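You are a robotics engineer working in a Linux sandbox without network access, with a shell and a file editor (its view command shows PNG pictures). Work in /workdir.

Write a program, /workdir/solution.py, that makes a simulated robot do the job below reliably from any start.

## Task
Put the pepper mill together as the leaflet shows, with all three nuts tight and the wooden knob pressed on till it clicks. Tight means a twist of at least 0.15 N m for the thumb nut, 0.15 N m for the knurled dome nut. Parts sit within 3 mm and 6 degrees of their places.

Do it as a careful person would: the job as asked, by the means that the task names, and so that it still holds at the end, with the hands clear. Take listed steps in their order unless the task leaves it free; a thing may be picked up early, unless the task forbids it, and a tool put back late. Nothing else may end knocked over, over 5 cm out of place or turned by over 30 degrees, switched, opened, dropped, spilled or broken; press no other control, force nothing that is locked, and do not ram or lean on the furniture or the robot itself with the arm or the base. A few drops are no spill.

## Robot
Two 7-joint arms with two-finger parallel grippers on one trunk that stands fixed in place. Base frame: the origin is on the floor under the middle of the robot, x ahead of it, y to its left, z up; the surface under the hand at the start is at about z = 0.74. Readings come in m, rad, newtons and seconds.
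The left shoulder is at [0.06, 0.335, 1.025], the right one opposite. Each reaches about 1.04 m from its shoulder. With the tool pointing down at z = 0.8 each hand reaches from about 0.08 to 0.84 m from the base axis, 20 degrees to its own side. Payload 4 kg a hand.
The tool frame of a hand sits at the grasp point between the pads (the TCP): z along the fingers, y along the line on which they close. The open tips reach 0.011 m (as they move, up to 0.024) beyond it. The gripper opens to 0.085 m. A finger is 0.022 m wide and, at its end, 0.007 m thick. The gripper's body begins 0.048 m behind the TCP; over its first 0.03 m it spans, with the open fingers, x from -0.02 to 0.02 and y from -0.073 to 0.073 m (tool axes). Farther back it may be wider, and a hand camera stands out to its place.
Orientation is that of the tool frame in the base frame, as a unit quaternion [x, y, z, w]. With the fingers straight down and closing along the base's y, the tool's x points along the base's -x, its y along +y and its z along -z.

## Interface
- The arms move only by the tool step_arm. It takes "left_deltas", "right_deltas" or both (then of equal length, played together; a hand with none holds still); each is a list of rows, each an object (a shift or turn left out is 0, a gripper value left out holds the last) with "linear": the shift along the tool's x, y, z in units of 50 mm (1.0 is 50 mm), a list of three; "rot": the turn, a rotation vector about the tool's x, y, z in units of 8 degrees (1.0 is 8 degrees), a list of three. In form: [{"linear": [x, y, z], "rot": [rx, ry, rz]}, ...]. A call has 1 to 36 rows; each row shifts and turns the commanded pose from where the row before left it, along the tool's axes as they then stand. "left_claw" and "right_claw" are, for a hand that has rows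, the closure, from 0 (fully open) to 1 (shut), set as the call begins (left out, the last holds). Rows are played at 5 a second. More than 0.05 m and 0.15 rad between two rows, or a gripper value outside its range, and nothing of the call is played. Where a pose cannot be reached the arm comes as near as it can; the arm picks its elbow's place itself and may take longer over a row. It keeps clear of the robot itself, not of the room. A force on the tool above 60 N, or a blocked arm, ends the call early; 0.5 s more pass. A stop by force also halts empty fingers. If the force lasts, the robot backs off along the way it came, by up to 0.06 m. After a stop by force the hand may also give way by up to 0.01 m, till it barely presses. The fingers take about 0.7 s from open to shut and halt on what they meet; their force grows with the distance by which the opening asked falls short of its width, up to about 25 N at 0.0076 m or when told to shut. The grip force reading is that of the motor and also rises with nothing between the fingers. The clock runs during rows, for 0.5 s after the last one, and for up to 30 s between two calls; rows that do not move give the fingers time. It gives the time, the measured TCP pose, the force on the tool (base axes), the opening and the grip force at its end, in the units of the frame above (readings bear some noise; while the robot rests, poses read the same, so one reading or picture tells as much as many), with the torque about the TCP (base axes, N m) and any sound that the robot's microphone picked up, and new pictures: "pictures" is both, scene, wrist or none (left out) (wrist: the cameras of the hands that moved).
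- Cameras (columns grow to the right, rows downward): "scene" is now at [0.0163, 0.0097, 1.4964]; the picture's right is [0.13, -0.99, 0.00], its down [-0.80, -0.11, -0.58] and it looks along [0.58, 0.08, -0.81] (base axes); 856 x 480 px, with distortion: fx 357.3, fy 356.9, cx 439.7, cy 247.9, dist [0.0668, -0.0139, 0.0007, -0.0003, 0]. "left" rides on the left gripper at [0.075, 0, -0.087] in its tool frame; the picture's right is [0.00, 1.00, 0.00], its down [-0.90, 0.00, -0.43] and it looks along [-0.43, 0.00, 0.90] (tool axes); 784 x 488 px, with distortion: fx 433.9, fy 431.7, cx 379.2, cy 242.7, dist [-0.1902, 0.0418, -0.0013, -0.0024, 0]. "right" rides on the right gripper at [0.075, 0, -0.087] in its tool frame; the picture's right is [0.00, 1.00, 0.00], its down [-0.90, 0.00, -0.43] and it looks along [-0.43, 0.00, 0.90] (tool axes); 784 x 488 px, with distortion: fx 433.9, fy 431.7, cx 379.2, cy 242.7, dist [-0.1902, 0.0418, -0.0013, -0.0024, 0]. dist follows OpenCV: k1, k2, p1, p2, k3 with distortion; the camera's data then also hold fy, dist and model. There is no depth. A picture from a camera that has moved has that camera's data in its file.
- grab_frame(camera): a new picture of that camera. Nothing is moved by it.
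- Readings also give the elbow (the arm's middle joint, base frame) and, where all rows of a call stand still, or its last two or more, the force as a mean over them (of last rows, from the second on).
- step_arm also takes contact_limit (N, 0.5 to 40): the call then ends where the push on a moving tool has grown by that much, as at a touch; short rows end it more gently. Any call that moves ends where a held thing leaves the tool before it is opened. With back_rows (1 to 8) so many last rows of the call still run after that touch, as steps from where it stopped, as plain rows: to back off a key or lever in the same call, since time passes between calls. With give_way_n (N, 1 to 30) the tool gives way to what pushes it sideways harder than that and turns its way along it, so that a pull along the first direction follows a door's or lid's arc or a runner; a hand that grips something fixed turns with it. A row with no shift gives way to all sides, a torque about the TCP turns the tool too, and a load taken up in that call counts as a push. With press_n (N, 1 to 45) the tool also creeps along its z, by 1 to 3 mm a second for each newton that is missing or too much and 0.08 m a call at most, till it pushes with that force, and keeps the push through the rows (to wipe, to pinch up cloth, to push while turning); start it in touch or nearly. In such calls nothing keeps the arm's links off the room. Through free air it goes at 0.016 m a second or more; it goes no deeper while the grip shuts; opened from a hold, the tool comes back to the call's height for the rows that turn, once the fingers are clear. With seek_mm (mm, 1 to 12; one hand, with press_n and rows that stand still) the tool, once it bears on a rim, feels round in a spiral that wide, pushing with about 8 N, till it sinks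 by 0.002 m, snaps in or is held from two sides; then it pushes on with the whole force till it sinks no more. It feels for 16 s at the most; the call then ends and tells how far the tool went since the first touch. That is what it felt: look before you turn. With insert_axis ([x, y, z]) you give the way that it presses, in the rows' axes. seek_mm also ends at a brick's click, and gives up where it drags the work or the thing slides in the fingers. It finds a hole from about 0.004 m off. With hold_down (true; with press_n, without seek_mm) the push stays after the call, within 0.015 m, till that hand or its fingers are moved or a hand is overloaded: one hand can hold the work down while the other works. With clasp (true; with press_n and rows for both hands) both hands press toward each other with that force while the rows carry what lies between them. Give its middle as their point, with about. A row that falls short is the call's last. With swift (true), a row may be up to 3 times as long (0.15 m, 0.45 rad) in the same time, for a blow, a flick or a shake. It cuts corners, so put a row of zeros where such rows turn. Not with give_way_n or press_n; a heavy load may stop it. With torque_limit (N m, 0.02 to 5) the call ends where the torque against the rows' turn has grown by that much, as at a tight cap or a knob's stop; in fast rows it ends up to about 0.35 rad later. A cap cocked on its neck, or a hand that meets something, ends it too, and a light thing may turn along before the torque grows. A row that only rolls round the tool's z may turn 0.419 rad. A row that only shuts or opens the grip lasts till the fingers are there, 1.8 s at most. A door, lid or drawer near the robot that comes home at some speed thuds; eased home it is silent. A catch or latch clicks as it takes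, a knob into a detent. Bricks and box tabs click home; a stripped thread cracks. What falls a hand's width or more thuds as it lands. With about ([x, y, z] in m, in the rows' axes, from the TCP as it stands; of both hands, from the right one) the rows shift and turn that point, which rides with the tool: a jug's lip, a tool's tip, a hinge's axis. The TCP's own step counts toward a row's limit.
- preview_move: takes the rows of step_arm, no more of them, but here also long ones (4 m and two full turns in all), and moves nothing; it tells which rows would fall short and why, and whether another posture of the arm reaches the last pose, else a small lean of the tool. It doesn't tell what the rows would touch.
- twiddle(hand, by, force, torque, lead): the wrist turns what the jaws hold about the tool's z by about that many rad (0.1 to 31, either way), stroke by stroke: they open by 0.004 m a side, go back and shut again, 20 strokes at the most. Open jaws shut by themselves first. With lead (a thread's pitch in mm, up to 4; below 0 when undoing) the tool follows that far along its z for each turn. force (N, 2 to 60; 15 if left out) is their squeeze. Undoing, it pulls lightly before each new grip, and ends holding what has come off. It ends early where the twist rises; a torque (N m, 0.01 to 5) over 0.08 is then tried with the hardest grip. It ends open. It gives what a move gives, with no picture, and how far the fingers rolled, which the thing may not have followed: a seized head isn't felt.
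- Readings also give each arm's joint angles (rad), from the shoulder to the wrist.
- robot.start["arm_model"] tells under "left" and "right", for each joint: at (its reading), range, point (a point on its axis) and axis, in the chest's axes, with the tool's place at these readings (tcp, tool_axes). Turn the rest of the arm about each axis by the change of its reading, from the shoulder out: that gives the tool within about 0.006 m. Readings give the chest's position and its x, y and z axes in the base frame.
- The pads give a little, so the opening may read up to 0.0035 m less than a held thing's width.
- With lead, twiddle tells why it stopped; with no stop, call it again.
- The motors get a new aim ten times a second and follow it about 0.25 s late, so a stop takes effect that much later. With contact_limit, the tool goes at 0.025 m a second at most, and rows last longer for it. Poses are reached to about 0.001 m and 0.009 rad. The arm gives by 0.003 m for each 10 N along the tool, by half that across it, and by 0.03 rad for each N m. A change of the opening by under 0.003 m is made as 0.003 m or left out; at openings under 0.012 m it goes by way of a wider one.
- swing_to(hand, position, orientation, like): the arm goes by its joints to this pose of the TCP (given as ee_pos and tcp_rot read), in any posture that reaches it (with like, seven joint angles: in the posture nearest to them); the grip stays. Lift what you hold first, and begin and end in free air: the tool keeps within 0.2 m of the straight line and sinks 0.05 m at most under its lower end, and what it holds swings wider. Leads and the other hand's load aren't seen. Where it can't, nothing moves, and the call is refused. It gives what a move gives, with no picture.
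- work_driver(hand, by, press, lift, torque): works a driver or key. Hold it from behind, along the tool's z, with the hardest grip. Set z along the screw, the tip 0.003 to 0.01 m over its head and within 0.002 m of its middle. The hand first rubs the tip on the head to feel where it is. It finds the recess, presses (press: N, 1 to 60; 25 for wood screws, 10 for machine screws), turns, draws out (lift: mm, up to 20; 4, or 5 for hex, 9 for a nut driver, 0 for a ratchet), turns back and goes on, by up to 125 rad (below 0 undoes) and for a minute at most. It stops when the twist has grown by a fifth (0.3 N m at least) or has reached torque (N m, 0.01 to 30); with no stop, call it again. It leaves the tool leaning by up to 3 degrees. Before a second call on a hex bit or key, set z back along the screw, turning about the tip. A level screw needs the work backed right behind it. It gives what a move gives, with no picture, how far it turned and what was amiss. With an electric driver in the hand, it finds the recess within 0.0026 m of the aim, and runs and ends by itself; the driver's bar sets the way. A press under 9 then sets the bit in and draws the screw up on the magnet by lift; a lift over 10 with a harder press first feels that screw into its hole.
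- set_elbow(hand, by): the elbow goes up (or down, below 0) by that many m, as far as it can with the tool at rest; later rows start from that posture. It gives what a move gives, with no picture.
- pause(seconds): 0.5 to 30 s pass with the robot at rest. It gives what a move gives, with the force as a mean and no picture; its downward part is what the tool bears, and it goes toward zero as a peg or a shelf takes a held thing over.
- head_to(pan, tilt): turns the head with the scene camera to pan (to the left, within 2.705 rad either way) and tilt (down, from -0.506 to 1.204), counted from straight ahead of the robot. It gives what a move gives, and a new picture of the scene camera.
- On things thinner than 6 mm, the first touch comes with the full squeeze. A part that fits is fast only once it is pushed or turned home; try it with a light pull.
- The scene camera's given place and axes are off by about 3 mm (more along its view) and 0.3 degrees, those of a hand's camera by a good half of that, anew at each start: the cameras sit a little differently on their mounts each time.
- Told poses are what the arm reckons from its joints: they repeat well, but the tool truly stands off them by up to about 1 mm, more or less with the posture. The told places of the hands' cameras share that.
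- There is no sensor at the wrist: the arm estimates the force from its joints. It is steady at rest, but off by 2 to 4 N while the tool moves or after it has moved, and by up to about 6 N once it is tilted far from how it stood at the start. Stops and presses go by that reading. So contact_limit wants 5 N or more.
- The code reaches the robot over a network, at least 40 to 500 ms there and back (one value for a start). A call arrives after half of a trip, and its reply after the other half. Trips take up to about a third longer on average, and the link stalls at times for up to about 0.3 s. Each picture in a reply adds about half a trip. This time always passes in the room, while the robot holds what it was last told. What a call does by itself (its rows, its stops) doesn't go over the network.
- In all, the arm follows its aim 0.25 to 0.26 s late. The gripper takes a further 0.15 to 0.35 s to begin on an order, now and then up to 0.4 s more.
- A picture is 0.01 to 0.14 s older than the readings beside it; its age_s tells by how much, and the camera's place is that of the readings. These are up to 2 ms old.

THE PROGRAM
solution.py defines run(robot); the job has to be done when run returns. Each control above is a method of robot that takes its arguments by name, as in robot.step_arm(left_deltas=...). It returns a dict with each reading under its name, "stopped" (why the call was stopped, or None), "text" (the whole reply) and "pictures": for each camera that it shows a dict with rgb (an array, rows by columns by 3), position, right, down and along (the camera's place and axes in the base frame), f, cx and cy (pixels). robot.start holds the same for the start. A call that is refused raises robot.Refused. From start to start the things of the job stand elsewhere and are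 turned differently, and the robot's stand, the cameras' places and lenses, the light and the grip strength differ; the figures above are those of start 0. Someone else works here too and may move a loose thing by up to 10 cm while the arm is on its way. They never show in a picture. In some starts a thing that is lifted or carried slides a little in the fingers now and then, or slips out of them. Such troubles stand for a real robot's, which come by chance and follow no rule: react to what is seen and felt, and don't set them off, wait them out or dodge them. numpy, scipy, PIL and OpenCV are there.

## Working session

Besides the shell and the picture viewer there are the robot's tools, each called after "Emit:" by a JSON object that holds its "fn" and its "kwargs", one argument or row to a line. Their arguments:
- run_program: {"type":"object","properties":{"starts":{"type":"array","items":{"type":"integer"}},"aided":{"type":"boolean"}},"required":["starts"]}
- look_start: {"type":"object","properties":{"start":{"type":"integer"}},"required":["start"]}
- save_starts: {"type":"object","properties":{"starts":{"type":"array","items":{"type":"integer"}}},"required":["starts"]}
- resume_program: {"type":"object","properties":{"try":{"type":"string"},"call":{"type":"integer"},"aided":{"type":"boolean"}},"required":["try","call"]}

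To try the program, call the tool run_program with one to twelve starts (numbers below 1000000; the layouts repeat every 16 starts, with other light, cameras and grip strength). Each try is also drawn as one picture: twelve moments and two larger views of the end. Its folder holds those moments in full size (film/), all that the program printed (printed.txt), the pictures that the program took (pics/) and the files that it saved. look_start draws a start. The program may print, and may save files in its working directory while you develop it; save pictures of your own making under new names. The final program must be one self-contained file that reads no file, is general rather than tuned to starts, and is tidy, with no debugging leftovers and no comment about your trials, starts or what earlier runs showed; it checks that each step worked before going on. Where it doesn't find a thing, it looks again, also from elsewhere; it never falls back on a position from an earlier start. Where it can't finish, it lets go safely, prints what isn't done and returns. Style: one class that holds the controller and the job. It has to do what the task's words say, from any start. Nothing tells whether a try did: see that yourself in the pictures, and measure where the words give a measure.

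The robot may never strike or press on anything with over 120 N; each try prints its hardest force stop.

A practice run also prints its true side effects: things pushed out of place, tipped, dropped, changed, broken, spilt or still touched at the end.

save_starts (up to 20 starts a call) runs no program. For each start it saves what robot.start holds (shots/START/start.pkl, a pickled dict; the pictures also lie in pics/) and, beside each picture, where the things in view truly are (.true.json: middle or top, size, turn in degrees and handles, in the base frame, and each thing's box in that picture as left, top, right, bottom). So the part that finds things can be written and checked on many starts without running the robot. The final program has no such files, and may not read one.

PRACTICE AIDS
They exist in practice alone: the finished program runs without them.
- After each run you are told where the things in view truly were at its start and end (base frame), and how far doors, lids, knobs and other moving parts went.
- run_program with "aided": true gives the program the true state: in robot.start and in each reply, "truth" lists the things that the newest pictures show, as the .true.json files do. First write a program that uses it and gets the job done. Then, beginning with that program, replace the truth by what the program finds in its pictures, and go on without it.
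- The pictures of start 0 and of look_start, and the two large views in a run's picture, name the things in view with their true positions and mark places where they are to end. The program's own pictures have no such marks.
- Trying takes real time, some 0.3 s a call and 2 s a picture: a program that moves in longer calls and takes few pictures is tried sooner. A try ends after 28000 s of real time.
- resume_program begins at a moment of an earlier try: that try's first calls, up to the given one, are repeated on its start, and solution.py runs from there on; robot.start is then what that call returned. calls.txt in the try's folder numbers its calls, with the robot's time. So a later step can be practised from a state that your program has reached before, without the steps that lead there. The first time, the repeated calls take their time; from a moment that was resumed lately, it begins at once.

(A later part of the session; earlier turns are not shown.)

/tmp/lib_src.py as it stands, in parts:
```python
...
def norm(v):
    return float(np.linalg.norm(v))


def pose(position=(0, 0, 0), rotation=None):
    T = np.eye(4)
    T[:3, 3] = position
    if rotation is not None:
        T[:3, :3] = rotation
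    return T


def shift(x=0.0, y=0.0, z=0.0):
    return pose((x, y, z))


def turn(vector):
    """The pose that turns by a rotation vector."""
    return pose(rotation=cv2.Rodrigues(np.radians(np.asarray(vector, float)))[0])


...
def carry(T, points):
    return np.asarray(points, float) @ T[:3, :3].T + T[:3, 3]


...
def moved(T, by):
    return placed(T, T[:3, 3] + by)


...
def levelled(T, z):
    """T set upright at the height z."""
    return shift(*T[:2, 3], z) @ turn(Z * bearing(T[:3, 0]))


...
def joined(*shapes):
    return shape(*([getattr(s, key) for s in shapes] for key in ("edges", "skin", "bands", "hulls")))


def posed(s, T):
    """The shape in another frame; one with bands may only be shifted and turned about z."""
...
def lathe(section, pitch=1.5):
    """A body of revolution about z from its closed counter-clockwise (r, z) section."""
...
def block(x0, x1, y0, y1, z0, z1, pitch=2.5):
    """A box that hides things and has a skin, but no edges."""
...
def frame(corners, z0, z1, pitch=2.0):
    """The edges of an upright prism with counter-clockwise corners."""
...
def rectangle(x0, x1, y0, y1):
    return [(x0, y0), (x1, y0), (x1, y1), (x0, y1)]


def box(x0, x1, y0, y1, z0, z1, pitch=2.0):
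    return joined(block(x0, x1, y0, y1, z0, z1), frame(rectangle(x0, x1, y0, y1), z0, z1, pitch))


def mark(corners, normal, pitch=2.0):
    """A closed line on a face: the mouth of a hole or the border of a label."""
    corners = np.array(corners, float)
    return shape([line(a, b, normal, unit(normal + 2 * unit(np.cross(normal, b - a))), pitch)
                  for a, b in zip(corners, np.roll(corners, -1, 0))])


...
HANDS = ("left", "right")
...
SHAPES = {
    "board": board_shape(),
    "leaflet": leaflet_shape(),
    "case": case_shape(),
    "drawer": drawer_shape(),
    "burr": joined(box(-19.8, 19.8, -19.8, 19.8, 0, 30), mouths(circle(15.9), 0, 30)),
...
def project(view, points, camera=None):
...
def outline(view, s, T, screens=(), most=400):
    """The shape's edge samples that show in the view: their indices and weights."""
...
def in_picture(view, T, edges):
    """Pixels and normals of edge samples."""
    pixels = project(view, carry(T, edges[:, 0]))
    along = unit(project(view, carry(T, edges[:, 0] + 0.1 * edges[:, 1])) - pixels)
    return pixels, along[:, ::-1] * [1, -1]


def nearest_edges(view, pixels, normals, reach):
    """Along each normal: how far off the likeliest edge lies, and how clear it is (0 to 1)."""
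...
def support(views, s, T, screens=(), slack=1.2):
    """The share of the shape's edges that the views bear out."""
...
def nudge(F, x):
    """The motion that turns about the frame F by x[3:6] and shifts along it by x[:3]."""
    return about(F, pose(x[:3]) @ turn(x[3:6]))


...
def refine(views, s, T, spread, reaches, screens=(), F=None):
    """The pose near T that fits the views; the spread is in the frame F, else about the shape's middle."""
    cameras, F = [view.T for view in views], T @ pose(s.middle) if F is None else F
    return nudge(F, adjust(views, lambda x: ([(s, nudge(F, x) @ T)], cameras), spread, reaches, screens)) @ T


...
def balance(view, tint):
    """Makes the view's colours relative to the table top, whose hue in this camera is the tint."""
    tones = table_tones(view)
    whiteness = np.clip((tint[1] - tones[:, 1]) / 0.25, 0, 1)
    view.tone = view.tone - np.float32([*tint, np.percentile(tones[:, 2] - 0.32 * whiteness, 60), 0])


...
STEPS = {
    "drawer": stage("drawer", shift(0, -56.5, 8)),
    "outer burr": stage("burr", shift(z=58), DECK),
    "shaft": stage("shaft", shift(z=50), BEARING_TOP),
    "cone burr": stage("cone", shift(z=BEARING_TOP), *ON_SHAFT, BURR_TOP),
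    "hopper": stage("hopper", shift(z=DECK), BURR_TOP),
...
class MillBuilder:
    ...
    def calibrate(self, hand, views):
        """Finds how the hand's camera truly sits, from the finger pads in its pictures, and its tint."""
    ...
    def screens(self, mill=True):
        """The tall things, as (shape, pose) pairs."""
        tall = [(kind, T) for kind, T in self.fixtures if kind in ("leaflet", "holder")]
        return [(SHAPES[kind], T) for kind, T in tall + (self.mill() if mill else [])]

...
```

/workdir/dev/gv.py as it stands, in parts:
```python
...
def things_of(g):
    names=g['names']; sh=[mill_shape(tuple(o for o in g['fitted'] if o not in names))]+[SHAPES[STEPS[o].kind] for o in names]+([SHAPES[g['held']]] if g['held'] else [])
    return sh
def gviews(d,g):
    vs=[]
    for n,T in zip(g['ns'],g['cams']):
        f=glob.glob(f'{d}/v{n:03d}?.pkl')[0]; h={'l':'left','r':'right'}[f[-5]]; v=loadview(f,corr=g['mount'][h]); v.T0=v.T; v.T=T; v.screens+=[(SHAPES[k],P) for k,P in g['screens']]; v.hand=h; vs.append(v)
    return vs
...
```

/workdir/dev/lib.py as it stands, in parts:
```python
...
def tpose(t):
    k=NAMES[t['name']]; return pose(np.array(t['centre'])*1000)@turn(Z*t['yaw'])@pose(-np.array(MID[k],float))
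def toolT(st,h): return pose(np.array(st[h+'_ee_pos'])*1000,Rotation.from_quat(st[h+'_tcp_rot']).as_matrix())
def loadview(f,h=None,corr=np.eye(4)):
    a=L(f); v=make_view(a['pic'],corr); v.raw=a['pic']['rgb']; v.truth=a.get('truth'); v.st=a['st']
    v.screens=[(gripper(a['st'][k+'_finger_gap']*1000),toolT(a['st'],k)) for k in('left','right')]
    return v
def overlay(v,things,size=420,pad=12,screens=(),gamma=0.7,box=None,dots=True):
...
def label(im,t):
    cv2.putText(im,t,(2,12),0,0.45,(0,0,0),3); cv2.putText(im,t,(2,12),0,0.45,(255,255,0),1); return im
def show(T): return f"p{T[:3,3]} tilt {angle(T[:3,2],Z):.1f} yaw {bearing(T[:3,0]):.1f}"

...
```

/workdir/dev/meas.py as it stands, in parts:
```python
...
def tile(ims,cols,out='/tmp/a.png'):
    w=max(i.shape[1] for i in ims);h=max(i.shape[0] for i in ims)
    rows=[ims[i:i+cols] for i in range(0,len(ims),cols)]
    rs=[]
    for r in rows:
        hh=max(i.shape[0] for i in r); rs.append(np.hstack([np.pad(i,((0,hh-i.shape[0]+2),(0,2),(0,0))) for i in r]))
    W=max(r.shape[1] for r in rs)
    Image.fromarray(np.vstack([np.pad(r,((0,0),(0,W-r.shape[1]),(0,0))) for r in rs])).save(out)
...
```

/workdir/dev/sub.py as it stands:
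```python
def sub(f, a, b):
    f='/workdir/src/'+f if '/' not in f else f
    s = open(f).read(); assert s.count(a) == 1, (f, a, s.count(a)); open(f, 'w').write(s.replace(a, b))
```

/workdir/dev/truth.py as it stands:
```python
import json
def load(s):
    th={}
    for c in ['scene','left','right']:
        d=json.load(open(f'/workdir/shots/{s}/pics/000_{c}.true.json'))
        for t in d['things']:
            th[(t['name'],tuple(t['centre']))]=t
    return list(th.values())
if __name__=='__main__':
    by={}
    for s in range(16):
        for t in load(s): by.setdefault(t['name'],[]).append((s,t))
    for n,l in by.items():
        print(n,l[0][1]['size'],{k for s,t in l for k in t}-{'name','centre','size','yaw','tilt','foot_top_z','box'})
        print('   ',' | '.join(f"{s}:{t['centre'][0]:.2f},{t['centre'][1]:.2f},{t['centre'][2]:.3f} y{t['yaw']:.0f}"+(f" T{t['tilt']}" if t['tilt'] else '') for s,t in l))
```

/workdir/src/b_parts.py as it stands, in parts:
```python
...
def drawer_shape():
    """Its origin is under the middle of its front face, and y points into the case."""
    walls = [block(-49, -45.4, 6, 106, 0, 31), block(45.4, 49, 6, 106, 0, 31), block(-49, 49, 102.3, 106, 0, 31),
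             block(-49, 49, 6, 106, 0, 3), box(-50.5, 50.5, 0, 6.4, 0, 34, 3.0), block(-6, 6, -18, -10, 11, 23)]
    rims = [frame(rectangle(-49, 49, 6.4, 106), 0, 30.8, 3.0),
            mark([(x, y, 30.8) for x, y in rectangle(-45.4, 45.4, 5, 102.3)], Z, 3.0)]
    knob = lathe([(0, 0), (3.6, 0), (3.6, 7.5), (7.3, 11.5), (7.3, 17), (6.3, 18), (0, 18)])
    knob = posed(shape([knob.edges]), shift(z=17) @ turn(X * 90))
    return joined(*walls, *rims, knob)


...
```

View /tmp/a.png

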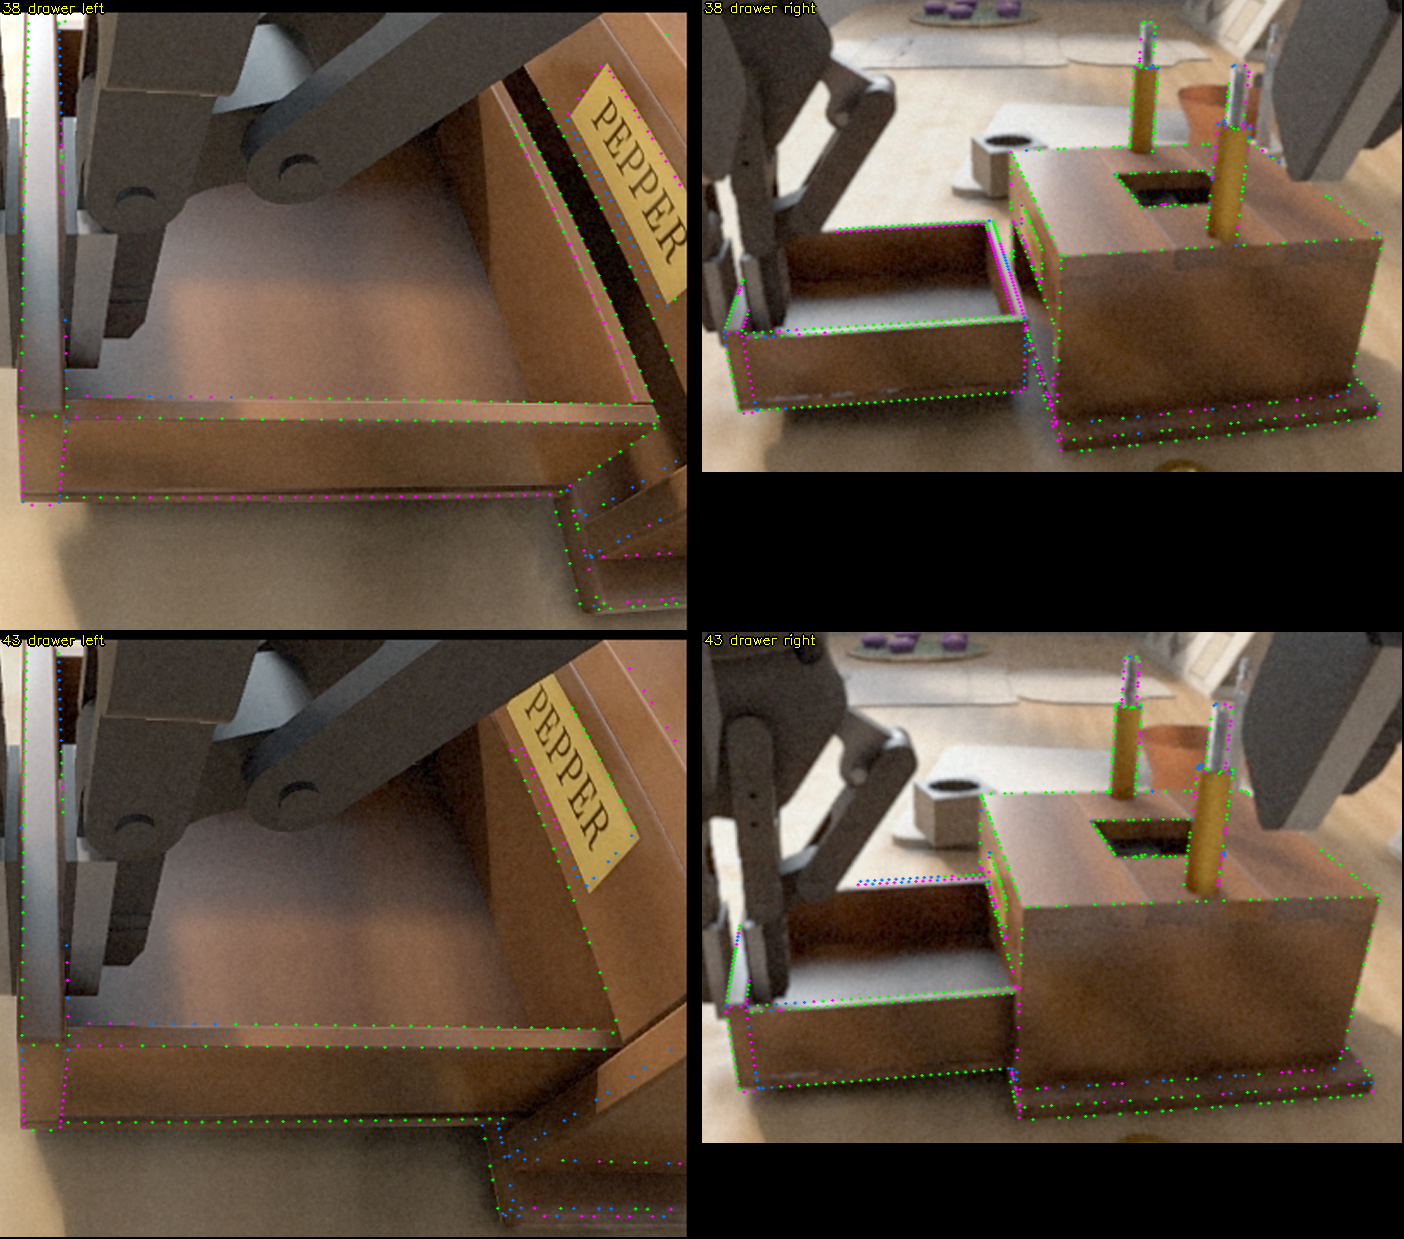

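```bash
cd /workdir && grep -n -i -A14 "def drawer" dev/explore.py | cut -c1-220; cat > /tmp/t.py <<'E'
from gv import *
d='/workdir/runs/011_start0'; ims=[]
for n,zs in((35,[(45,-60,20,45),(0,-90,30,75)]),(38,[(45,-60,20,35),(-30,-60,30,50)]),(43,[(45,-60,20,35),(-30,-60,30,50)])):
    g=pickle.load(open(f'{d}/g{n:03d}.pkl','rb')); th=list(zip(things_of(g),g['poses']))
    for v,(*c,r) in zip(gviews(d,g),zs):
        p=carry(g['poses'][0],c); q=project(v,p); k=r*v.focal[0]/norm(p-v.T[:3,3]); ims.append(label(overlay(v,th,480,box=(*(q-k),*(q+k)),dots=False,gamma=0.5),f'{n} {v.hand}'))
tile(ims[::2]+ims[1::2],3)
E
dev/py /tmp/t.py
```

```text
101:    def drawer(s):
102-        h='left'; s.pick(h,'drawer'); T=lambda y,z=2:s.goal('drawer',z,(0,y))
103-        s.play({h:s.route(h,T(-125),930),'right':s.route('right',s.watch('right',30)@shift(z=-30))})
104-        s.gauge(h,'drawer'); s.go(h,T(-112)); s.settle(h,T(-112))
105-        s.go(h,moved(s.aim[h],s.P['case'][:3,1]*70),pace=5,contact_limit=7); s.say(s.height(h,'drawer')); s.look('right')
106-        s.set_fingers(h,18); s.go(h,moved(s.aim[h],Z*45))
107-        C=s.P['case']; P=lambda y,z:C@placed(pointing_down(-90),(0,y,z))
108-        s.go(h,P(-150,90),P(-150,35),opening=0)
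109-        s.go(h,P(-60-18-11+1,35),pace=5,contact_limit=8); s.say(carry(inverse(C),s.tool(h)[:3,3]),s.force(h))
110-        s.look('right'); s.tr('flush')
111-        for y in (-85,-82,-79): s.go(h,P(y,35),pace=3); s.say(carry(inverse(C),s.tool(h)[:3,3]),s.force(h)); s.look('right'); s.tr(y)
112-        s.go(h,P(-110,40),P(-120,150)); s.P['drawer']=C@SEAT['drawer']; s.done.append('drawer'); s.look(h); s.look('right'); s.tr('drawer')
113-    def simple(s,h,n,top,ends):
114-        s.pick(h,n); s.ck('held'+n); s.hover(h,n,top); s.ck('over'+n)
115-        for z,pace in ends:
```

View /tmp/a.png

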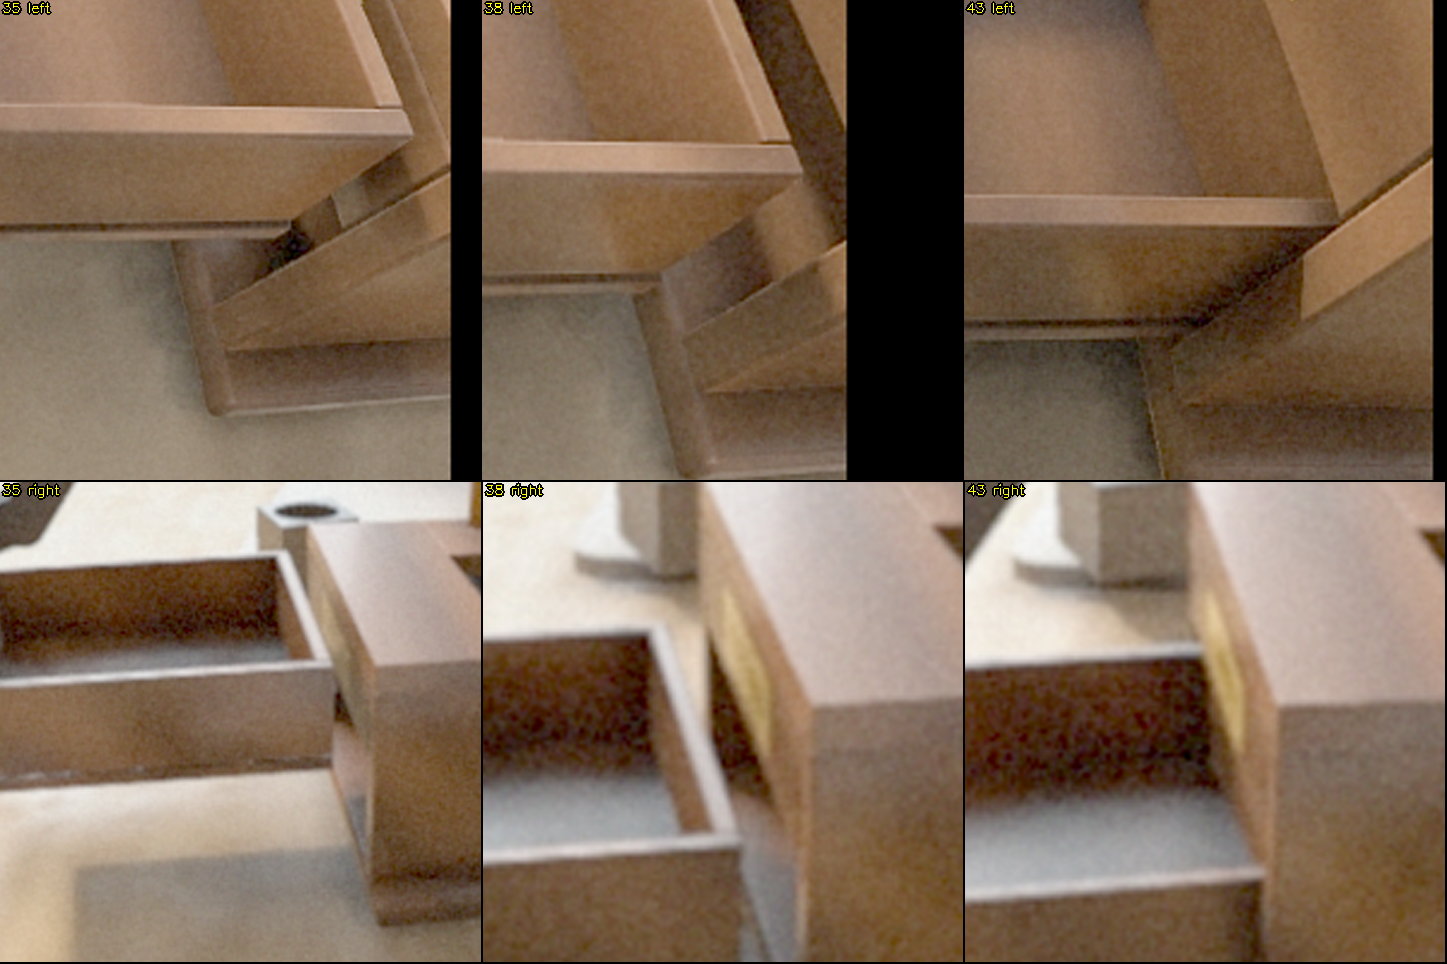

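```bash
cd /workdir && cat dev/tune.py | cut -c1-240 | head -60; cat > /tmp/t.py <<'E'
from gv import *
from meas import rect
d='/workdir/runs/011_start0'; ims=[]
g=pickle.load(open(f'{d}/g035.pkl','rb')); th=list(zip(things_of(g),g['poses']))
vs=[loadview(f'{d}/v{n:03d}l.pkl',corr=g['mount']['left']) for n in (22,24,26,29)]
T=shift(489.5,432.6,748)@turn(Z*15)@pose(-SHAPES['drawer'].middle*(1,1,0))
T=refine(vs,SHAPES['drawer'],T,(2,2,.05,.05,.05,2),(4,2,1.5)); print(show(T),SHAPES['drawer'].middle)
tile([overlay(v,[(SHAPES['drawer'],T)],760,gamma=.6) for v in vs],2)
E
dev/py /tmp/t.py
```

```text
from lib import *
from functools import lru_cache
sets=pickle.load(open('/tmp/sets.pkl','rb')); SH={**SHAPES,'holder':HOLDER}
def case(hx,yf,yb,deck,bx,bb,bh,pk,ox,o0,o1,px,p0,p1,PX,pr,sh,tr,top):
    body=[block(-hx,-pk,-yf,yb,bh,deck),block(pk,hx,-yf,yb,bh,deck),block(-pk,pk,-yf,-pk,bh,deck),block(-pk,pk,pk,yb,bh,deck),frame(rectangle(-hx,hx,-yf,yb),bh,deck,3.0),box(-bx,bx,-yf,bb,0,bh,3.0)]
    marks=[mark([(x,y,deck) for x,y in rectangle(-pk,pk,-pk,pk)],Z),mark([(x,-yf,z) for x,z in rectangle(-ox,ox,o0,o1)],-Y,3.0),mark([(x,-yf,z) for x,z in rectangle(-px,px,p0,p1)],-Y)]
    post=lathe([(0,deck),(pr,deck),(pr,sh),(tr,sh),(tr,top-1),(tr-1,top),(0,top)])
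    return joined(*body,*marks,*(posed(post,shift(s*PX)) for s in(-1,1)))
def drawer(w,wi,L,Li,h,fw,ft,fh,f0,kr,k0,k1,kz):
    walls=[block(-w,-wi,ft,L,0,h),block(wi,w,ft,L,0,h),block(-w,w,Li,L,0,h),block(-w,w,ft,L,0,3),box(-fw,fw,0,ft,f0,fh,3.0),block(-6,6,-18,-8,11,23)]
    rims=[frame(rectangle(-w,w,ft,L),0,h,3.0),mark([(x,y,h) for x,y in rectangle(-wi,wi,ft-1,Li)],Z,3.0)]
    return joined(*walls,*rims,posed(shape([rod(kr,k0,k1).edges]),shift(z=kz)@turn(X*90)))
def crank(x0,w0,x1,w1,xe,h,q,ax,pr,ph):
    o=[(-x0,-w0+3.5),(-x0+1.2,-w0+1.2),(-x0+4,-w0),(x1,-w0),(xe-6,-w1),(xe-2,-w1+2),(xe,-2),(xe,2),(xe-2,w1-2),(xe-6,w1),(x1,w0),(-x0+4,w0),(-x0+1.2,w0-1.2),(-x0,w0-3.5)]
    return joined(frame(o,0,h),block(-10,30,-10,10,0,h),block(30,84,-7.2,7.2,0,h),mouths(rectangle(-q,q,-q,q),0,h),posed(rod(pr,h,ph),shift(ax)))
M={'case':(case,[60,60,60,74.6,70,70,6.2,20.6,52,7,42,25.6,47,61.6,51,5.5,114.6,2.8,135]),
 'drawer':(drawer,[49,45.5,107,103.5,31,51,6.6,34,0.1,7.5,8.1,18,17]),
 'crank':(crank,[11,11,8,7.2,86,8,4,78,3,26]),
 'burr':(lambda a,h,r:joined(box(-a,a,-a,a,0,h),mouths(circle(r),0,h)),[20,30,16.3]),
 'shaft':(lambda r,z1,q,z2,t,h:joined(rod(r,0,z1),box(-q,q,-q,q,z1,z2,1.5),lathe([(0,z2),(t,z2),(t,h-1),(t-1,h),(0,h)])),[5,89,3.6,97,2.8,109]),
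 'cone':(lambda b,r0,z0,r1,z1,h:lathe([(b,0),(r0,0),(r0,z0),(r1,z1),(r1,h),(b,h)]),[5.5,13.4,3.1,9,20,42]),
 'hopper':(lambda r0,z1,r2,h,w,w0:lathe([(r0-w0,0),(r0,0),(r0,z1),(r2,h),(r2-w,h),(r0-w0,z1)],2.5),[31.5,13,42,40,2,2]),
 'bridge':(lambda l,w,h,c,e,x:joined(box(-l,l,-w,w,0,h),mouths(circle(c),0,h),*(mouths(circle(e,s*x),0,h) for s in(-1,1))),[63.1,12,8,7.5,3.8,51]),
 'nut':(lambda b,r0,z0,r,h:lathe([(b,0),(r0,0),(r0,z0),(r,z0),(r,h),(b,h)]),[3.3,8,4,12.2,14]),
 'bush':(lambda b,r0,z0,r,h:lathe([(b,0),(r0,0),(r0,z0),(r,z0),(r,h),(b,h)]),[5.5,7,7.6,11.2,17]),
 'collar':(lambda b,r,h:lathe([(b,0),(r,0),(r,h),(b,h)]),[5.5,16.7,8]),
 'dome':(lambda r,z,r1,h:lathe([(3,0),(r,0),(r,z),(r1,z),(r1*.88,z+(h-z)*.47),(r1*.55,z+(h-z)*.85),(0,h),(0,z),(3,z)]),[12,12,10,19]),
 'knob':(lambda r0,z0,r1,z1,r2,z2,r3,z3,r4,z4,h:lathe([(3,0),(r0,0),(r0,z0),(r1,z1),(r2,z2),(r3,z3),(r4,z4),(5,h),(0,h),(0,18),(3,18)]),[9,18,13,20,15,24,14.4,28,11,32,34])}
ims=[]
for k in sys.argv[1:]:
    f,p=M[k]; p=np.array(p,float); mk=lru_cache(64)(lambda t:f(*t)); vs=[];Ts=[]
    for file,cam,T,scr in sets[k]:
        v=loadview(file); v.T=cam; v.screens+=[(SH[a],b) for a,b in scr]; vs.append(v); Ts.append(T)
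    big=k in('case','drawer','crank','bridge','burr','shaft')
    for it,reach in enumerate((3,2.5,2,1.5,1.5)):
        s=mk(tuple(p)); H=np.eye(len(p))/1.5**2; g=(np.array(M[k][1])-p)/1.5**2; sup=[]
        for i,v in enumerate(vs):
            spread=np.array([3,3,1.0,.4,.4,3 if big else .01])
            T=refine([v],s,Ts[i],spread,(reach+1,reach,reach)); sup.append(support([v],s,T))
            if it==4: ims.append(label(overlay(v,[(s,T)],420 if k in('case','drawer') else 200),f'{sup[-1]:.2f}'))
            idx,w=outline(v,s,T)
            if len(idx)<15: continue
            px,n=in_picture(v,T,s.edges[idx]); o,c=nearest_edges(v,px,n,reach); w=w*c/(1+(o/(0.5*reach))**2)**2*0.3
            J=[]
            for e in np.eye(len(p)):
                for h in(0.01,-0.01):
                    s2=mk(tuple(p+h*e))
                    if len(s2.edges)==len(s.edges): break
                J.append(((project(v,carry(T,s2.edges[idx,0]))-px)*n).sum(1)/h if len(s2.edges)==len(s.edges) else 0*o)
            for e in np.eye(6): J.append(((project(v,carry(nudged(T,e*.01,s.middle),s.edges[idx,0]))-px)*n).sum(1)*100)
            J=np.array(J).T; A=J.T@(J*w[:,None]); b=J.T@(w*o); m=len(p)
            x0=np.r_[(inverse(Ts[i])@T)[:3,3],0,0,0]
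            D=A[m:,m:]+np.diag(1/spread**2); K=A[:m,m:]@np.linalg.inv(D); H+=A[:m,:m]-K@A[m:,:m]; g+=b[:m]-K@(b[m:]-x0/spread**2)
        p=p+np.linalg.solve(H,g)
    print(k,'sup %.2f'%np.mean(sup),' '.join(f"{a}={b:.2f}±{e:.2f}" for a,b,e in zip(f.__code__.co_varnames,p,np.sqrt(np.diag(np.linalg.inv(H))))),flush=True)
tile(ims,4 if sys.argv[1] in('case','drawer') else 10,'/tmp/t_'+sys.argv[1]+'.png')
p[500.43 390.36 747.99] tilt 0.0 yaw 14.5 [ 0. 44. 17.]
```

View /tmp/a.png

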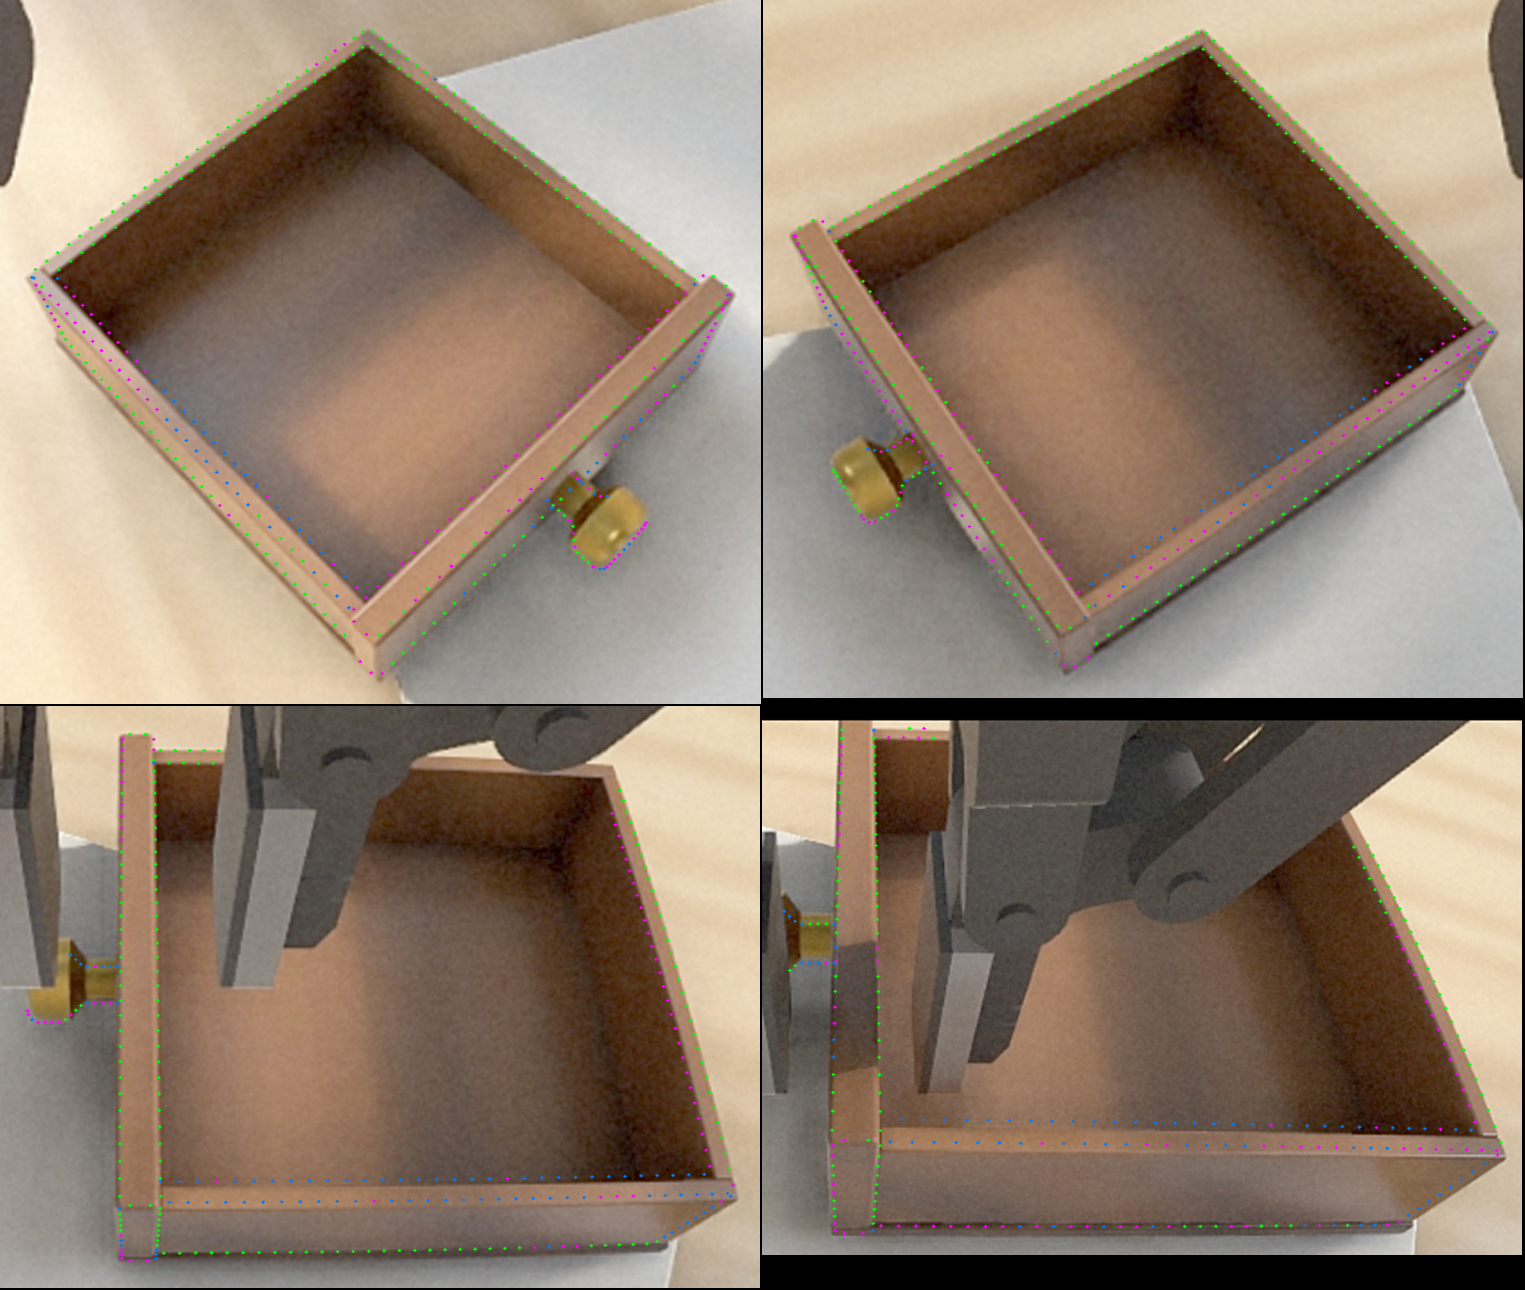

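```bash
cd /workdir && python3 dev/truth.py | grep -v '^  ' | cut -c1-100; cat > dev/bundle.py <<'E'
from gv import *
def tune(f,p0,sets,pose_spread,cam=(.5,.5,.5,.08,.08,.08),reaches=(4,3,2.5,2,1.5,1.5),ps=1.0):
    """sets: [(views,T)]; shape params + pose per set + camera per view"""
    mk=lru_cache(200)(lambda t:f(*t)); p=np.array(p0,float); m=len(p); Ts=[T for _,T in sets]; pose_spread=np.array(pose_spread,float)
    C0=[[v.T for v in vs] for vs,_ in sets]; xs=[np.zeros(6+6*len(vs)) for vs,_ in sets]
    for reach in reaches:
        s=mk(tuple(p)); H=np.eye(m)/ps**2; g=(np.array(p0)-p)/ps**2; back=[]; sup=[]
        for (vs,T0),cs,x in zip(sets,C0,xs):
            F=T0@pose(mk(tuple(p0)).middle); lay=lambda x:(nudge(F,x[:6])@T0,[nudge(c,x[6+6*j:]) @c for j,c in enumerate(cs)])
            T,cams=lay(x); sp=np.r_[pose_spread,np.tile(cam,len(vs))]; Js=[];O=[];W=[]
            for j,v in enumerate(vs):
                v.T=cams[j]; idx,w=outline(v,s,T,most=600)
                if len(idx)<10: continue
                px,n=in_picture(v,T,s.edges[idx]); o,c=nearest_edges(v,px,n,reach); W.append(w*c/(1+(o/(0.5*reach))**2)**2*0.3); O.append(o); J=[]
                for e in np.eye(m):
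                    for h in(0.01,-0.01):
                        s2=mk(tuple(p+h*e))
                        if len(s2.edges)==len(s.edges): break
                    J.append(((project(v,carry(T,s2.edges[idx,0]))-px)*n).sum(1)/h if len(s2.edges)==len(s.edges) else 0*o)
                for k,e in enumerate(np.eye(len(x))):
                    if k<6 or (k-6)//6==j: T2,c2=lay(x+.01*e); J.append(((project(v,carry(T2,s.edges[idx,0]),c2[j])-px)*n).sum(1)*100)
                    else: J.append(0*o)
                Js.append(np.array(J).T)
            sup.append(support(vs,s,T)); J=np.concatenate(Js); o=np.concatenate(O); w=np.concatenate(W); A=J.T@(J*w[:,None]); b=J.T@(w*o)
            D=np.linalg.inv(A[m:,m:]+np.diag(1/sp**2)); r=b[m:]-x/sp**2; K=A[:m,m:]@D; H+=A[:m,:m]-K@A[m:,:m]; g+=b[:m]-K@r; back.append((D,r,A[m:,:m]))
        dp=np.linalg.solve(H,g); p=p+dp
        for x,(D,r,B) in zip(xs,back): x+=D@(r-B@dp)
    print('sup',np.round(sup,2),' '.join(f"{a}={b:.2f}±{e:.2f}" for a,b,e in zip(f.__code__.co_varnames,p,np.sqrt(np.diag(np.linalg.inv(H))))),flush=True)
    return mk(tuple(p)),[nudge(T0@pose(mk(tuple(p0)).middle),x[:6])@T0 for (vs,T0),x in zip(sets,xs)]
E
cat > /tmp/t.py <<'E'
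from bundle import *
d='/workdir/runs/011_start0'
def drawer(w,wi,L,Li,h,fw,ft,fh,f0,pw,pl,ph,b0):
    walls=[block(-w,-wi,ft,L,ph,h),block(wi,w,ft,L,ph,h),block(-w,w,Li,L,ph,h),box(-pw,pw,ft,pl,b0,ph,3.0),box(-fw,fw,0,ft,f0,fh,3.0),block(-6,6,-18,-10,11,23)]
    rims=[frame(rectangle(-w,w,ft,L),ph+.8,h,3.0),mark([(x,y,h) for x,y in rectangle(-wi,wi,ft-1,Li)],Z,3.0)]
    return joined(*walls,*rims)
g=pickle.load(open(f'{d}/g035.pkl','rb'))
vs=[loadview(f'{d}/v{n:03d}l.pkl',corr=g['mount']['left']) for n in (22,24,26,29)]
T=shift(500.4,390.4,748)@turn(Z*15); sets=[(vs,T)]
for n in (35,38):
    g=pickle.load(open(f'{d}/g{n:03d}.pkl','rb')); v2=gviews(d,g)
    for v in v2: v.screens.append((SHAPES['case'],g['poses'][0]))
    sets.append((v2,moved(g['poses'][1],-Z)))
s,Ts=tune(drawer,[49.6,45.8,106.4,102.6,31,50.8,6.6,34,0,49.6,106.4,3,0],sets,(2,2,1,.4,.4,1))
for T in Ts: print(show(T))
tile([overlay(v,[(s,T)],560,gamma=.6) for (vs,_),T in zip(sets[:2],Ts) for v in vs],3)
E
dev/py /tmp/t.py
```

```text
pepper mill case [0.14, 0.13, 0.135] set()
mill drawer [0.102, 0.125, 0.034] set()
square outer burr [0.04, 0.04, 0.03] set()
mill shaft [0.01, 0.01, 0.109] set()
cone burr [0.028, 0.026, 0.042] set()
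copper hopper [0.085, 0.083, 0.04] set()
mill bridge [0.126, 0.024, 0.008] set()
brass bush [0.023, 0.022, 0.017] set()
steel collar [0.034, 0.032, 0.008] set()
mill crank [0.097, 0.022, 0.026] set()
thumb nut [0.025, 0.025, 0.014] set()
knurled dome nut [0.025, 0.025, 0.019] set()
wooden crank knob [0.03, 0.03, 0.034] set()
ribbed white board [0.24, 0.24, 0.02] set()
large white board [0.24, 0.24, 0.038] set()
folded orange t-shirt [0.189, 0.229, 0.021] set()
sup [0.81 0.65 0.65] w=49.63±0.14 wi=45.96±0.17 L=106.77±0.28 Li=103.31±0.28 h=30.61±0.40 fw=50.75±0.30 ft=6.22±0.10 fh=34.41±0.52 f0=0.17±0.79 pw=49.25±0.16 pl=106.47±0.87 ph=2.99±0.44 b0=0.11±0.44
p[500.44 390.29 747.44] tilt 0.1 yaw 14.6
p[376.42  65.57 779.98] tilt 1.8 yaw -82.1
p[376.02  67.17 755.18] tilt 1.0 yaw -81.6
```

View /tmp/a.png

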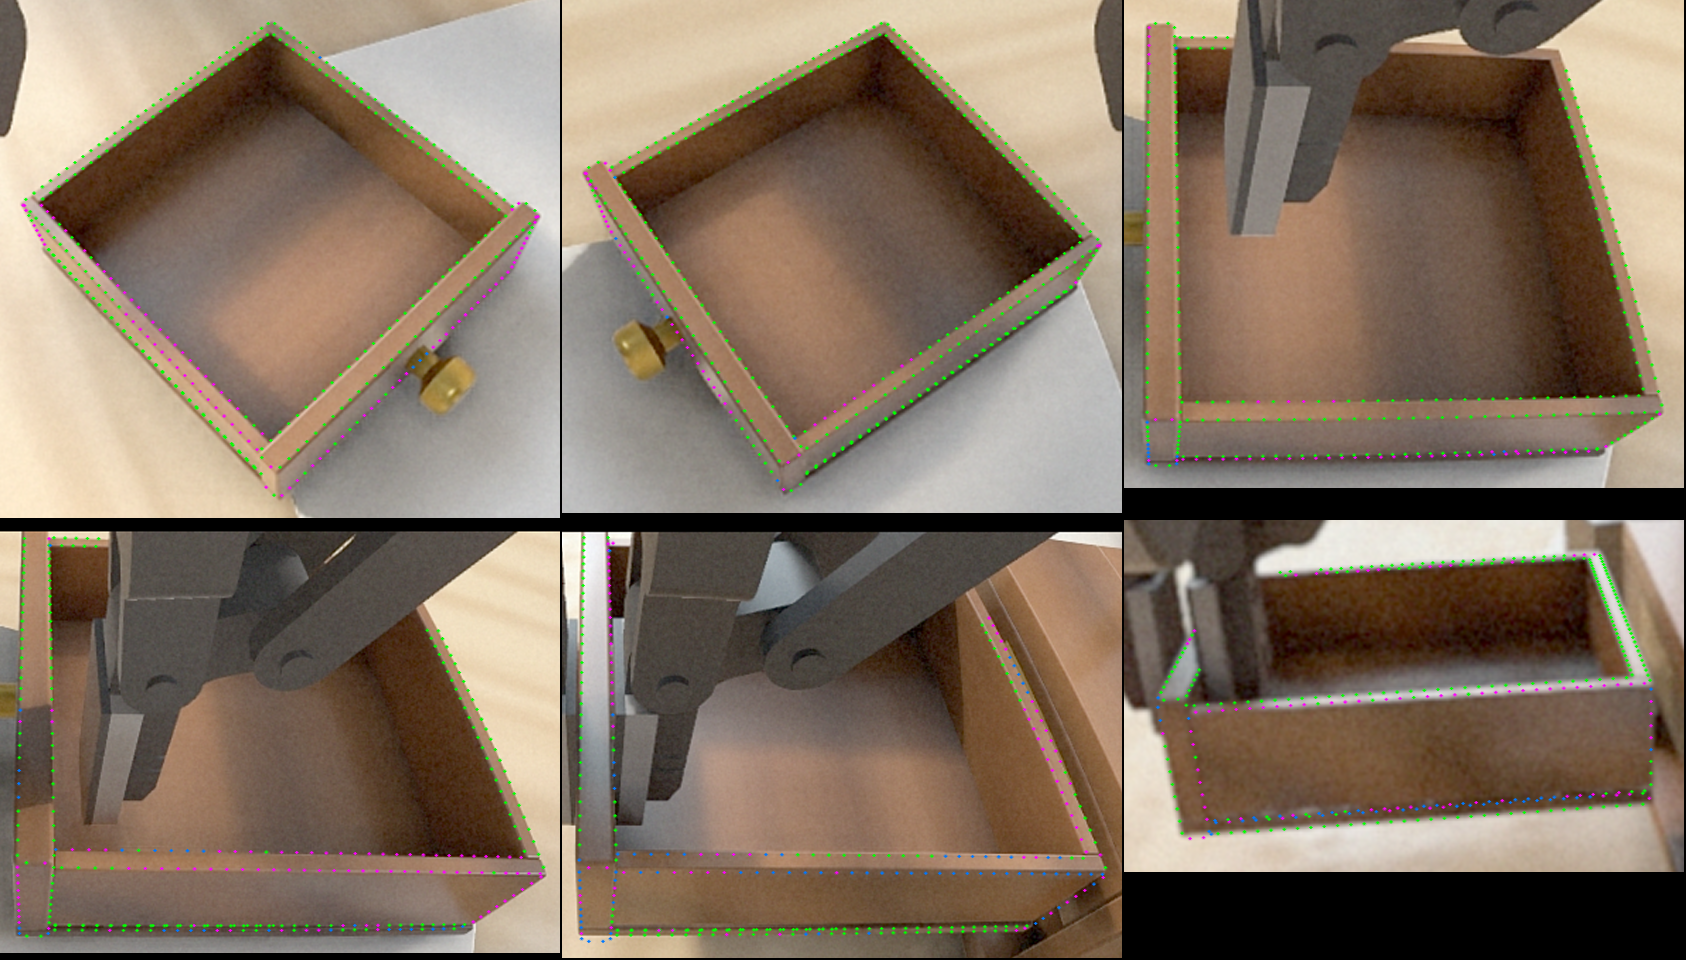

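```bash
cd /workdir && cat >> dev/lib.py <<'E'
class Rec(MillBuilder):
    """a recorded run: views with calibrated mounts"""
    def __init__(s,d):
        s.d=d='/workdir/runs/'+d; s.files=sorted(glob.glob(d+'/v[0-9]*.pkl')); s.mount={h:np.eye(4) for h in HANDS}; s.tint={}
        ck=sorted(glob.glob(d+'/ck_*.pkl')); v=pickle.load(open(ck[-1],'rb')) if ck else {}
        if isinstance(v,dict) and v.get('tint'): s.mount,s.tint=v['mount'],v['tint']; return
        for h in HANDS:
            vs=[s.view(f) for f in [f for f in s.files if f[-5]==h[0]][:3]]; s.state=vs[0].st; s.calibrate(h,vs)
    def say(s,*a): pass
    def view(s,f):
        if not isinstance(f,str): f=[x for x in s.files if int(x[-8:-5])==f and x[-5]!='s'][0]
        h={'l':'left','r':'right'}[f[-5]]; v=loadview(f,corr=s.mount[h]); v.tool=toolT(v.st,h); v.hand=h; v.n=int(f[-8:-5])
        if h in s.tint: balance(v,s.tint[h])
        return v
E
for r in 006_start0 007_start0 008_start0; do echo $r; grep -E 'grab_frame' runs/$r/log.txt | head -44 | awk '{printf "%s:%s:%s ", $1,$5,$7}' | tr -d "'}"; echo; done
```

```text
006_start0
2:survey<main:left 3:survey<main:right 5:pick<drawer<main:left 7:pick<drawer<main:left 11:pick<drawer<main:left 15:gauge<drawer<main:left 16:gauge<drawer<main:right 22:drawer<main:right 28:drawer<main:left 29:drawer<main:right 31:pick<simple<main:left 33:pick<simple<main:left 37:pick<simple<main:left 41:gauge<hover<simple<main:left 42:gauge<hover<simple<main:right 49:release<simple<main:right 52:release<simple<main:left 53:release<simple<main:right 55:pick<simple<main:left 57:pick<simple<main:left 61:pick<simple<main:left 65:gauge<hover<simple<main:left 66:gauge<hover<simple<main:right 73:release<simple<main:right 76:release<simple<main:left 77:release<simple<main:right 79:pick<simple<main:left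 81:pick<simple<main:left 85:pick<simple<main:left 89:gauge<hover<simple<main:left 90:gauge<hover<simple<main:right 97:release<simple<main:right 100:release<simple<main:left 101:release<simple<main:right 103:pick<simple<main:left 105:pick<simple<main:left 109:pick<simple<main:left 113:gauge<hover<simple<main:left 114:gauge<hover<simple<main:right 121:release<simple<main:right 124:release<simple<main:left 125:release<simple<main:right 127:pick<simple<main:right 129:pick<simple<main:right 
007_start0
3:pick<nut<main:right 5:pick<nut<main:right 9:pick<nut<main:right 14:gauge<hover<nut<main:right 15:gauge<hover<nut<main:left 21:nut<main:left 24:nut<main:left 26:nut<main:left 28:nut<main:left 30:nut<main:left 32:nut<main:left 33:release<nut<main:left 36:release<nut<main:right 37:release<nut<main:left 
008_start0
2:pick<nut<main:right 4:pick<nut<main:right 8:pick<nut<main:right 12:gauge<hover<nut<main:right 13:gauge<hover<nut<main:left 19:nut<main:left 22:nut<main:left 24:nut<main:left 26:nut<main:left 27:release<nut<main:left 30:release<nut<main:right 31:release<nut<main:left 33:pick<nut<main:right 35:pick<nut<main:right 39:pick<nut<main:right 43:gauge<hover<nut<main:right 44:gauge<hover<nut<main:left 50:nut<main:left 53:nut<main:left 62:nut<main:left 64:nut<main:left 66:nut<main:left 67:release<nut<main:left 70:release<nut<main:right 71:release<nut<main:left 73:pick<simple<main:right 75:pick<simple<main:right 79:pick<simple<main:right 83:gauge<hover<simple<main:right 84:gauge<hover<simple<main:left 91:release<simple<main:left 94:release<simple<main:right 95:release<simple<main:left 97:pick<simple<main:right 99:pick<simple<main:right 103:pick<simple<main:right 107:gauge<hover<simple<main:right 108:gauge<hover<simple<main:left 111:release<simple<main:left 114:release<simple<main:right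 115:release<simple<main:left 117:pick<simple<main:right 119:pick<simple<main:right 123:pick<simple<main:right 
```

```bash
cd /workdir && cat > /tmp/e.py <<'E'
from sub import sub
sub('b_parts.py','''    walls = [block(-49, -45.4, 6, 106, 0, 31), block(45.4, 49, 6, 106, 0, 31), block(-49, 49, 102.3, 106, 0, 31),
             block(-49, 49, 6, 106, 0, 3), box(-50.5, 50.5, 0, 6.4, 0, 34, 3.0), block(-6, 6, -18, -10, 11, 23)]
    rims = [frame(rectangle(-49, 49, 6.4, 106), 0, 30.8, 3.0),
            mark([(x, y, 30.8) for x, y in rectangle(-45.4, 45.4, 5, 102.3)], Z, 3.0)]
''','''    walls = [block(-49.7, -46, 6, 106.8, 0, 30.7), block(46, 49.7, 6, 106.8, 0, 30.7),
             block(-49.7, 49.7, 103.2, 106.8, 0, 30.7), block(-49.7, 49.7, 6, 106.8, 0, 3),
             box(-50.8, 50.8, 0, 6.3, 0, 34, 3.0), block(-6, 6, -18, -10, 11, 23)]
    rims = [frame(rectangle(-49.7, 49.7, 6.3, 106.8), 0.3, 30.7, 3.0),
            mark([(x, y, 30.7) for x, y in rectangle(-46, 46, 5, 103.2)], Z, 3.0),
            *(mark([(side * 49.7, y, 3.4) for y in (7, 106)], side * X, 6.0) for side in (-1, 1))]
''')
E
dev/py /tmp/e.py; cat > /tmp/t.py <<'E'
from bundle import *
def case(hx,yf,yb,deck,j,bx,bf,bb,b0,bh,pk,ox,o1,px,p0,p1,PX,pr,sh,tr,top):
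    body=[block(-hx,-pk,-yf,yb,j,deck),block(pk,hx,-yf,yb,j,deck),block(-pk,pk,-yf,-pk,j,deck),block(-pk,pk,pk,yb,j,deck),frame(rectangle(-hx,hx,-yf,yb),j,deck,3.0),box(-bx,bx,-bf,bb,b0,bh,3.0)]
    marks=[mark([(x,y,deck) for x,y in rectangle(-pk,pk,-pk,pk)],Z),mark([(x,-yf,z) for x,z in rectangle(-ox,ox,j,o1)],-Y,3.0),mark([(x,-yf,z) for x,z in rectangle(-px,px,p0,p1)],-Y)]
    post=lathe([(0,deck),(pr,deck),(pr,sh),(tr,sh),(tr,top-1),(tr-1,top),(0,top)])
    return joined(*body,*marks,*(posed(post,shift(s*PX)) for s in(-1,1)))
d='/workdir/runs/011_start0'; sets=[]; vs=[]
for n in (35,38):
    g=pickle.load(open(f'{d}/g{n:03d}.pkl','rb')); v2=gviews(d,g)
    for v in v2: v.screens.append((SHAPES['drawer'],g['poses'][1])); v.T=v.T0
    vs+=v2
r=Rec('011_start0'); vs+=[r.view(n) for n in (2,6,11,9,14,18)]
sets.append((vs,levelled(g['poses'][0],740)))
r=Rec('006_start0')
for ns in ((28,29,41,42),(49,52,53,65,66,73,76,77)):
    vs=[r.view(n) for n in ns]; T=tpose([t for t in vs[1].truth if t['name']=='pepper mill case'][0]); T=levelled(T,740)
    for v in vs: v.screens.append((SHAPES['drawer'],T@STEPS['drawer'].seat))
    sets.append((vs,T))
s,Ts=tune(case,[59.8,59.9,59.9,74.6,8,69.8,59.9,70,0,7,20.5,51.8,43.8,25.7,46.5,61.4,50,5.4,114.8,3,134.6],sets,(2,2,.7,.05,.05,1),cam=(.7,.7,.7,.1,.1,.1))
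for T in Ts: print(show(T))
tile([overlay(v,[(s,T)],540,gamma=.6) for v,T in [(sets[0][0][0],Ts[0]),(sets[0][0][1],Ts[0]),(sets[0][0][4],Ts[0]),(sets[1][0][1],Ts[1]),(sets[1][0][2],Ts[1]),(sets[2][0][2],Ts[2])]],3)
E
dev/py /tmp/t.py
```

```text
sup [0.72 0.67 0.67] hx=59.48±0.10 yf=59.77±0.10 yb=59.59±0.12 deck=75.11±0.29 j=7.59±0.42 bx=69.43±0.13 bf=59.55±0.13 bb=69.54±0.24 b0=0.94±0.35 bh=6.66±0.38 pk=20.55±0.09 ox=52.53±0.35 o1=44.23±0.38 px=25.12±0.37 p0=46.41±0.69 p1=62.35±0.38 PX=49.86±0.11 pr=5.29±0.04 sh=115.02±0.32 tr=3.01±0.06 top=134.75±0.35
p[549.95  92.14 740.48] tilt 0.0 yaw -81.9
p[550.33  92.06 740.32] tilt 0.0 yaw -81.9
p[550.26  91.95 740.35] tilt 0.0 yaw -81.9
```

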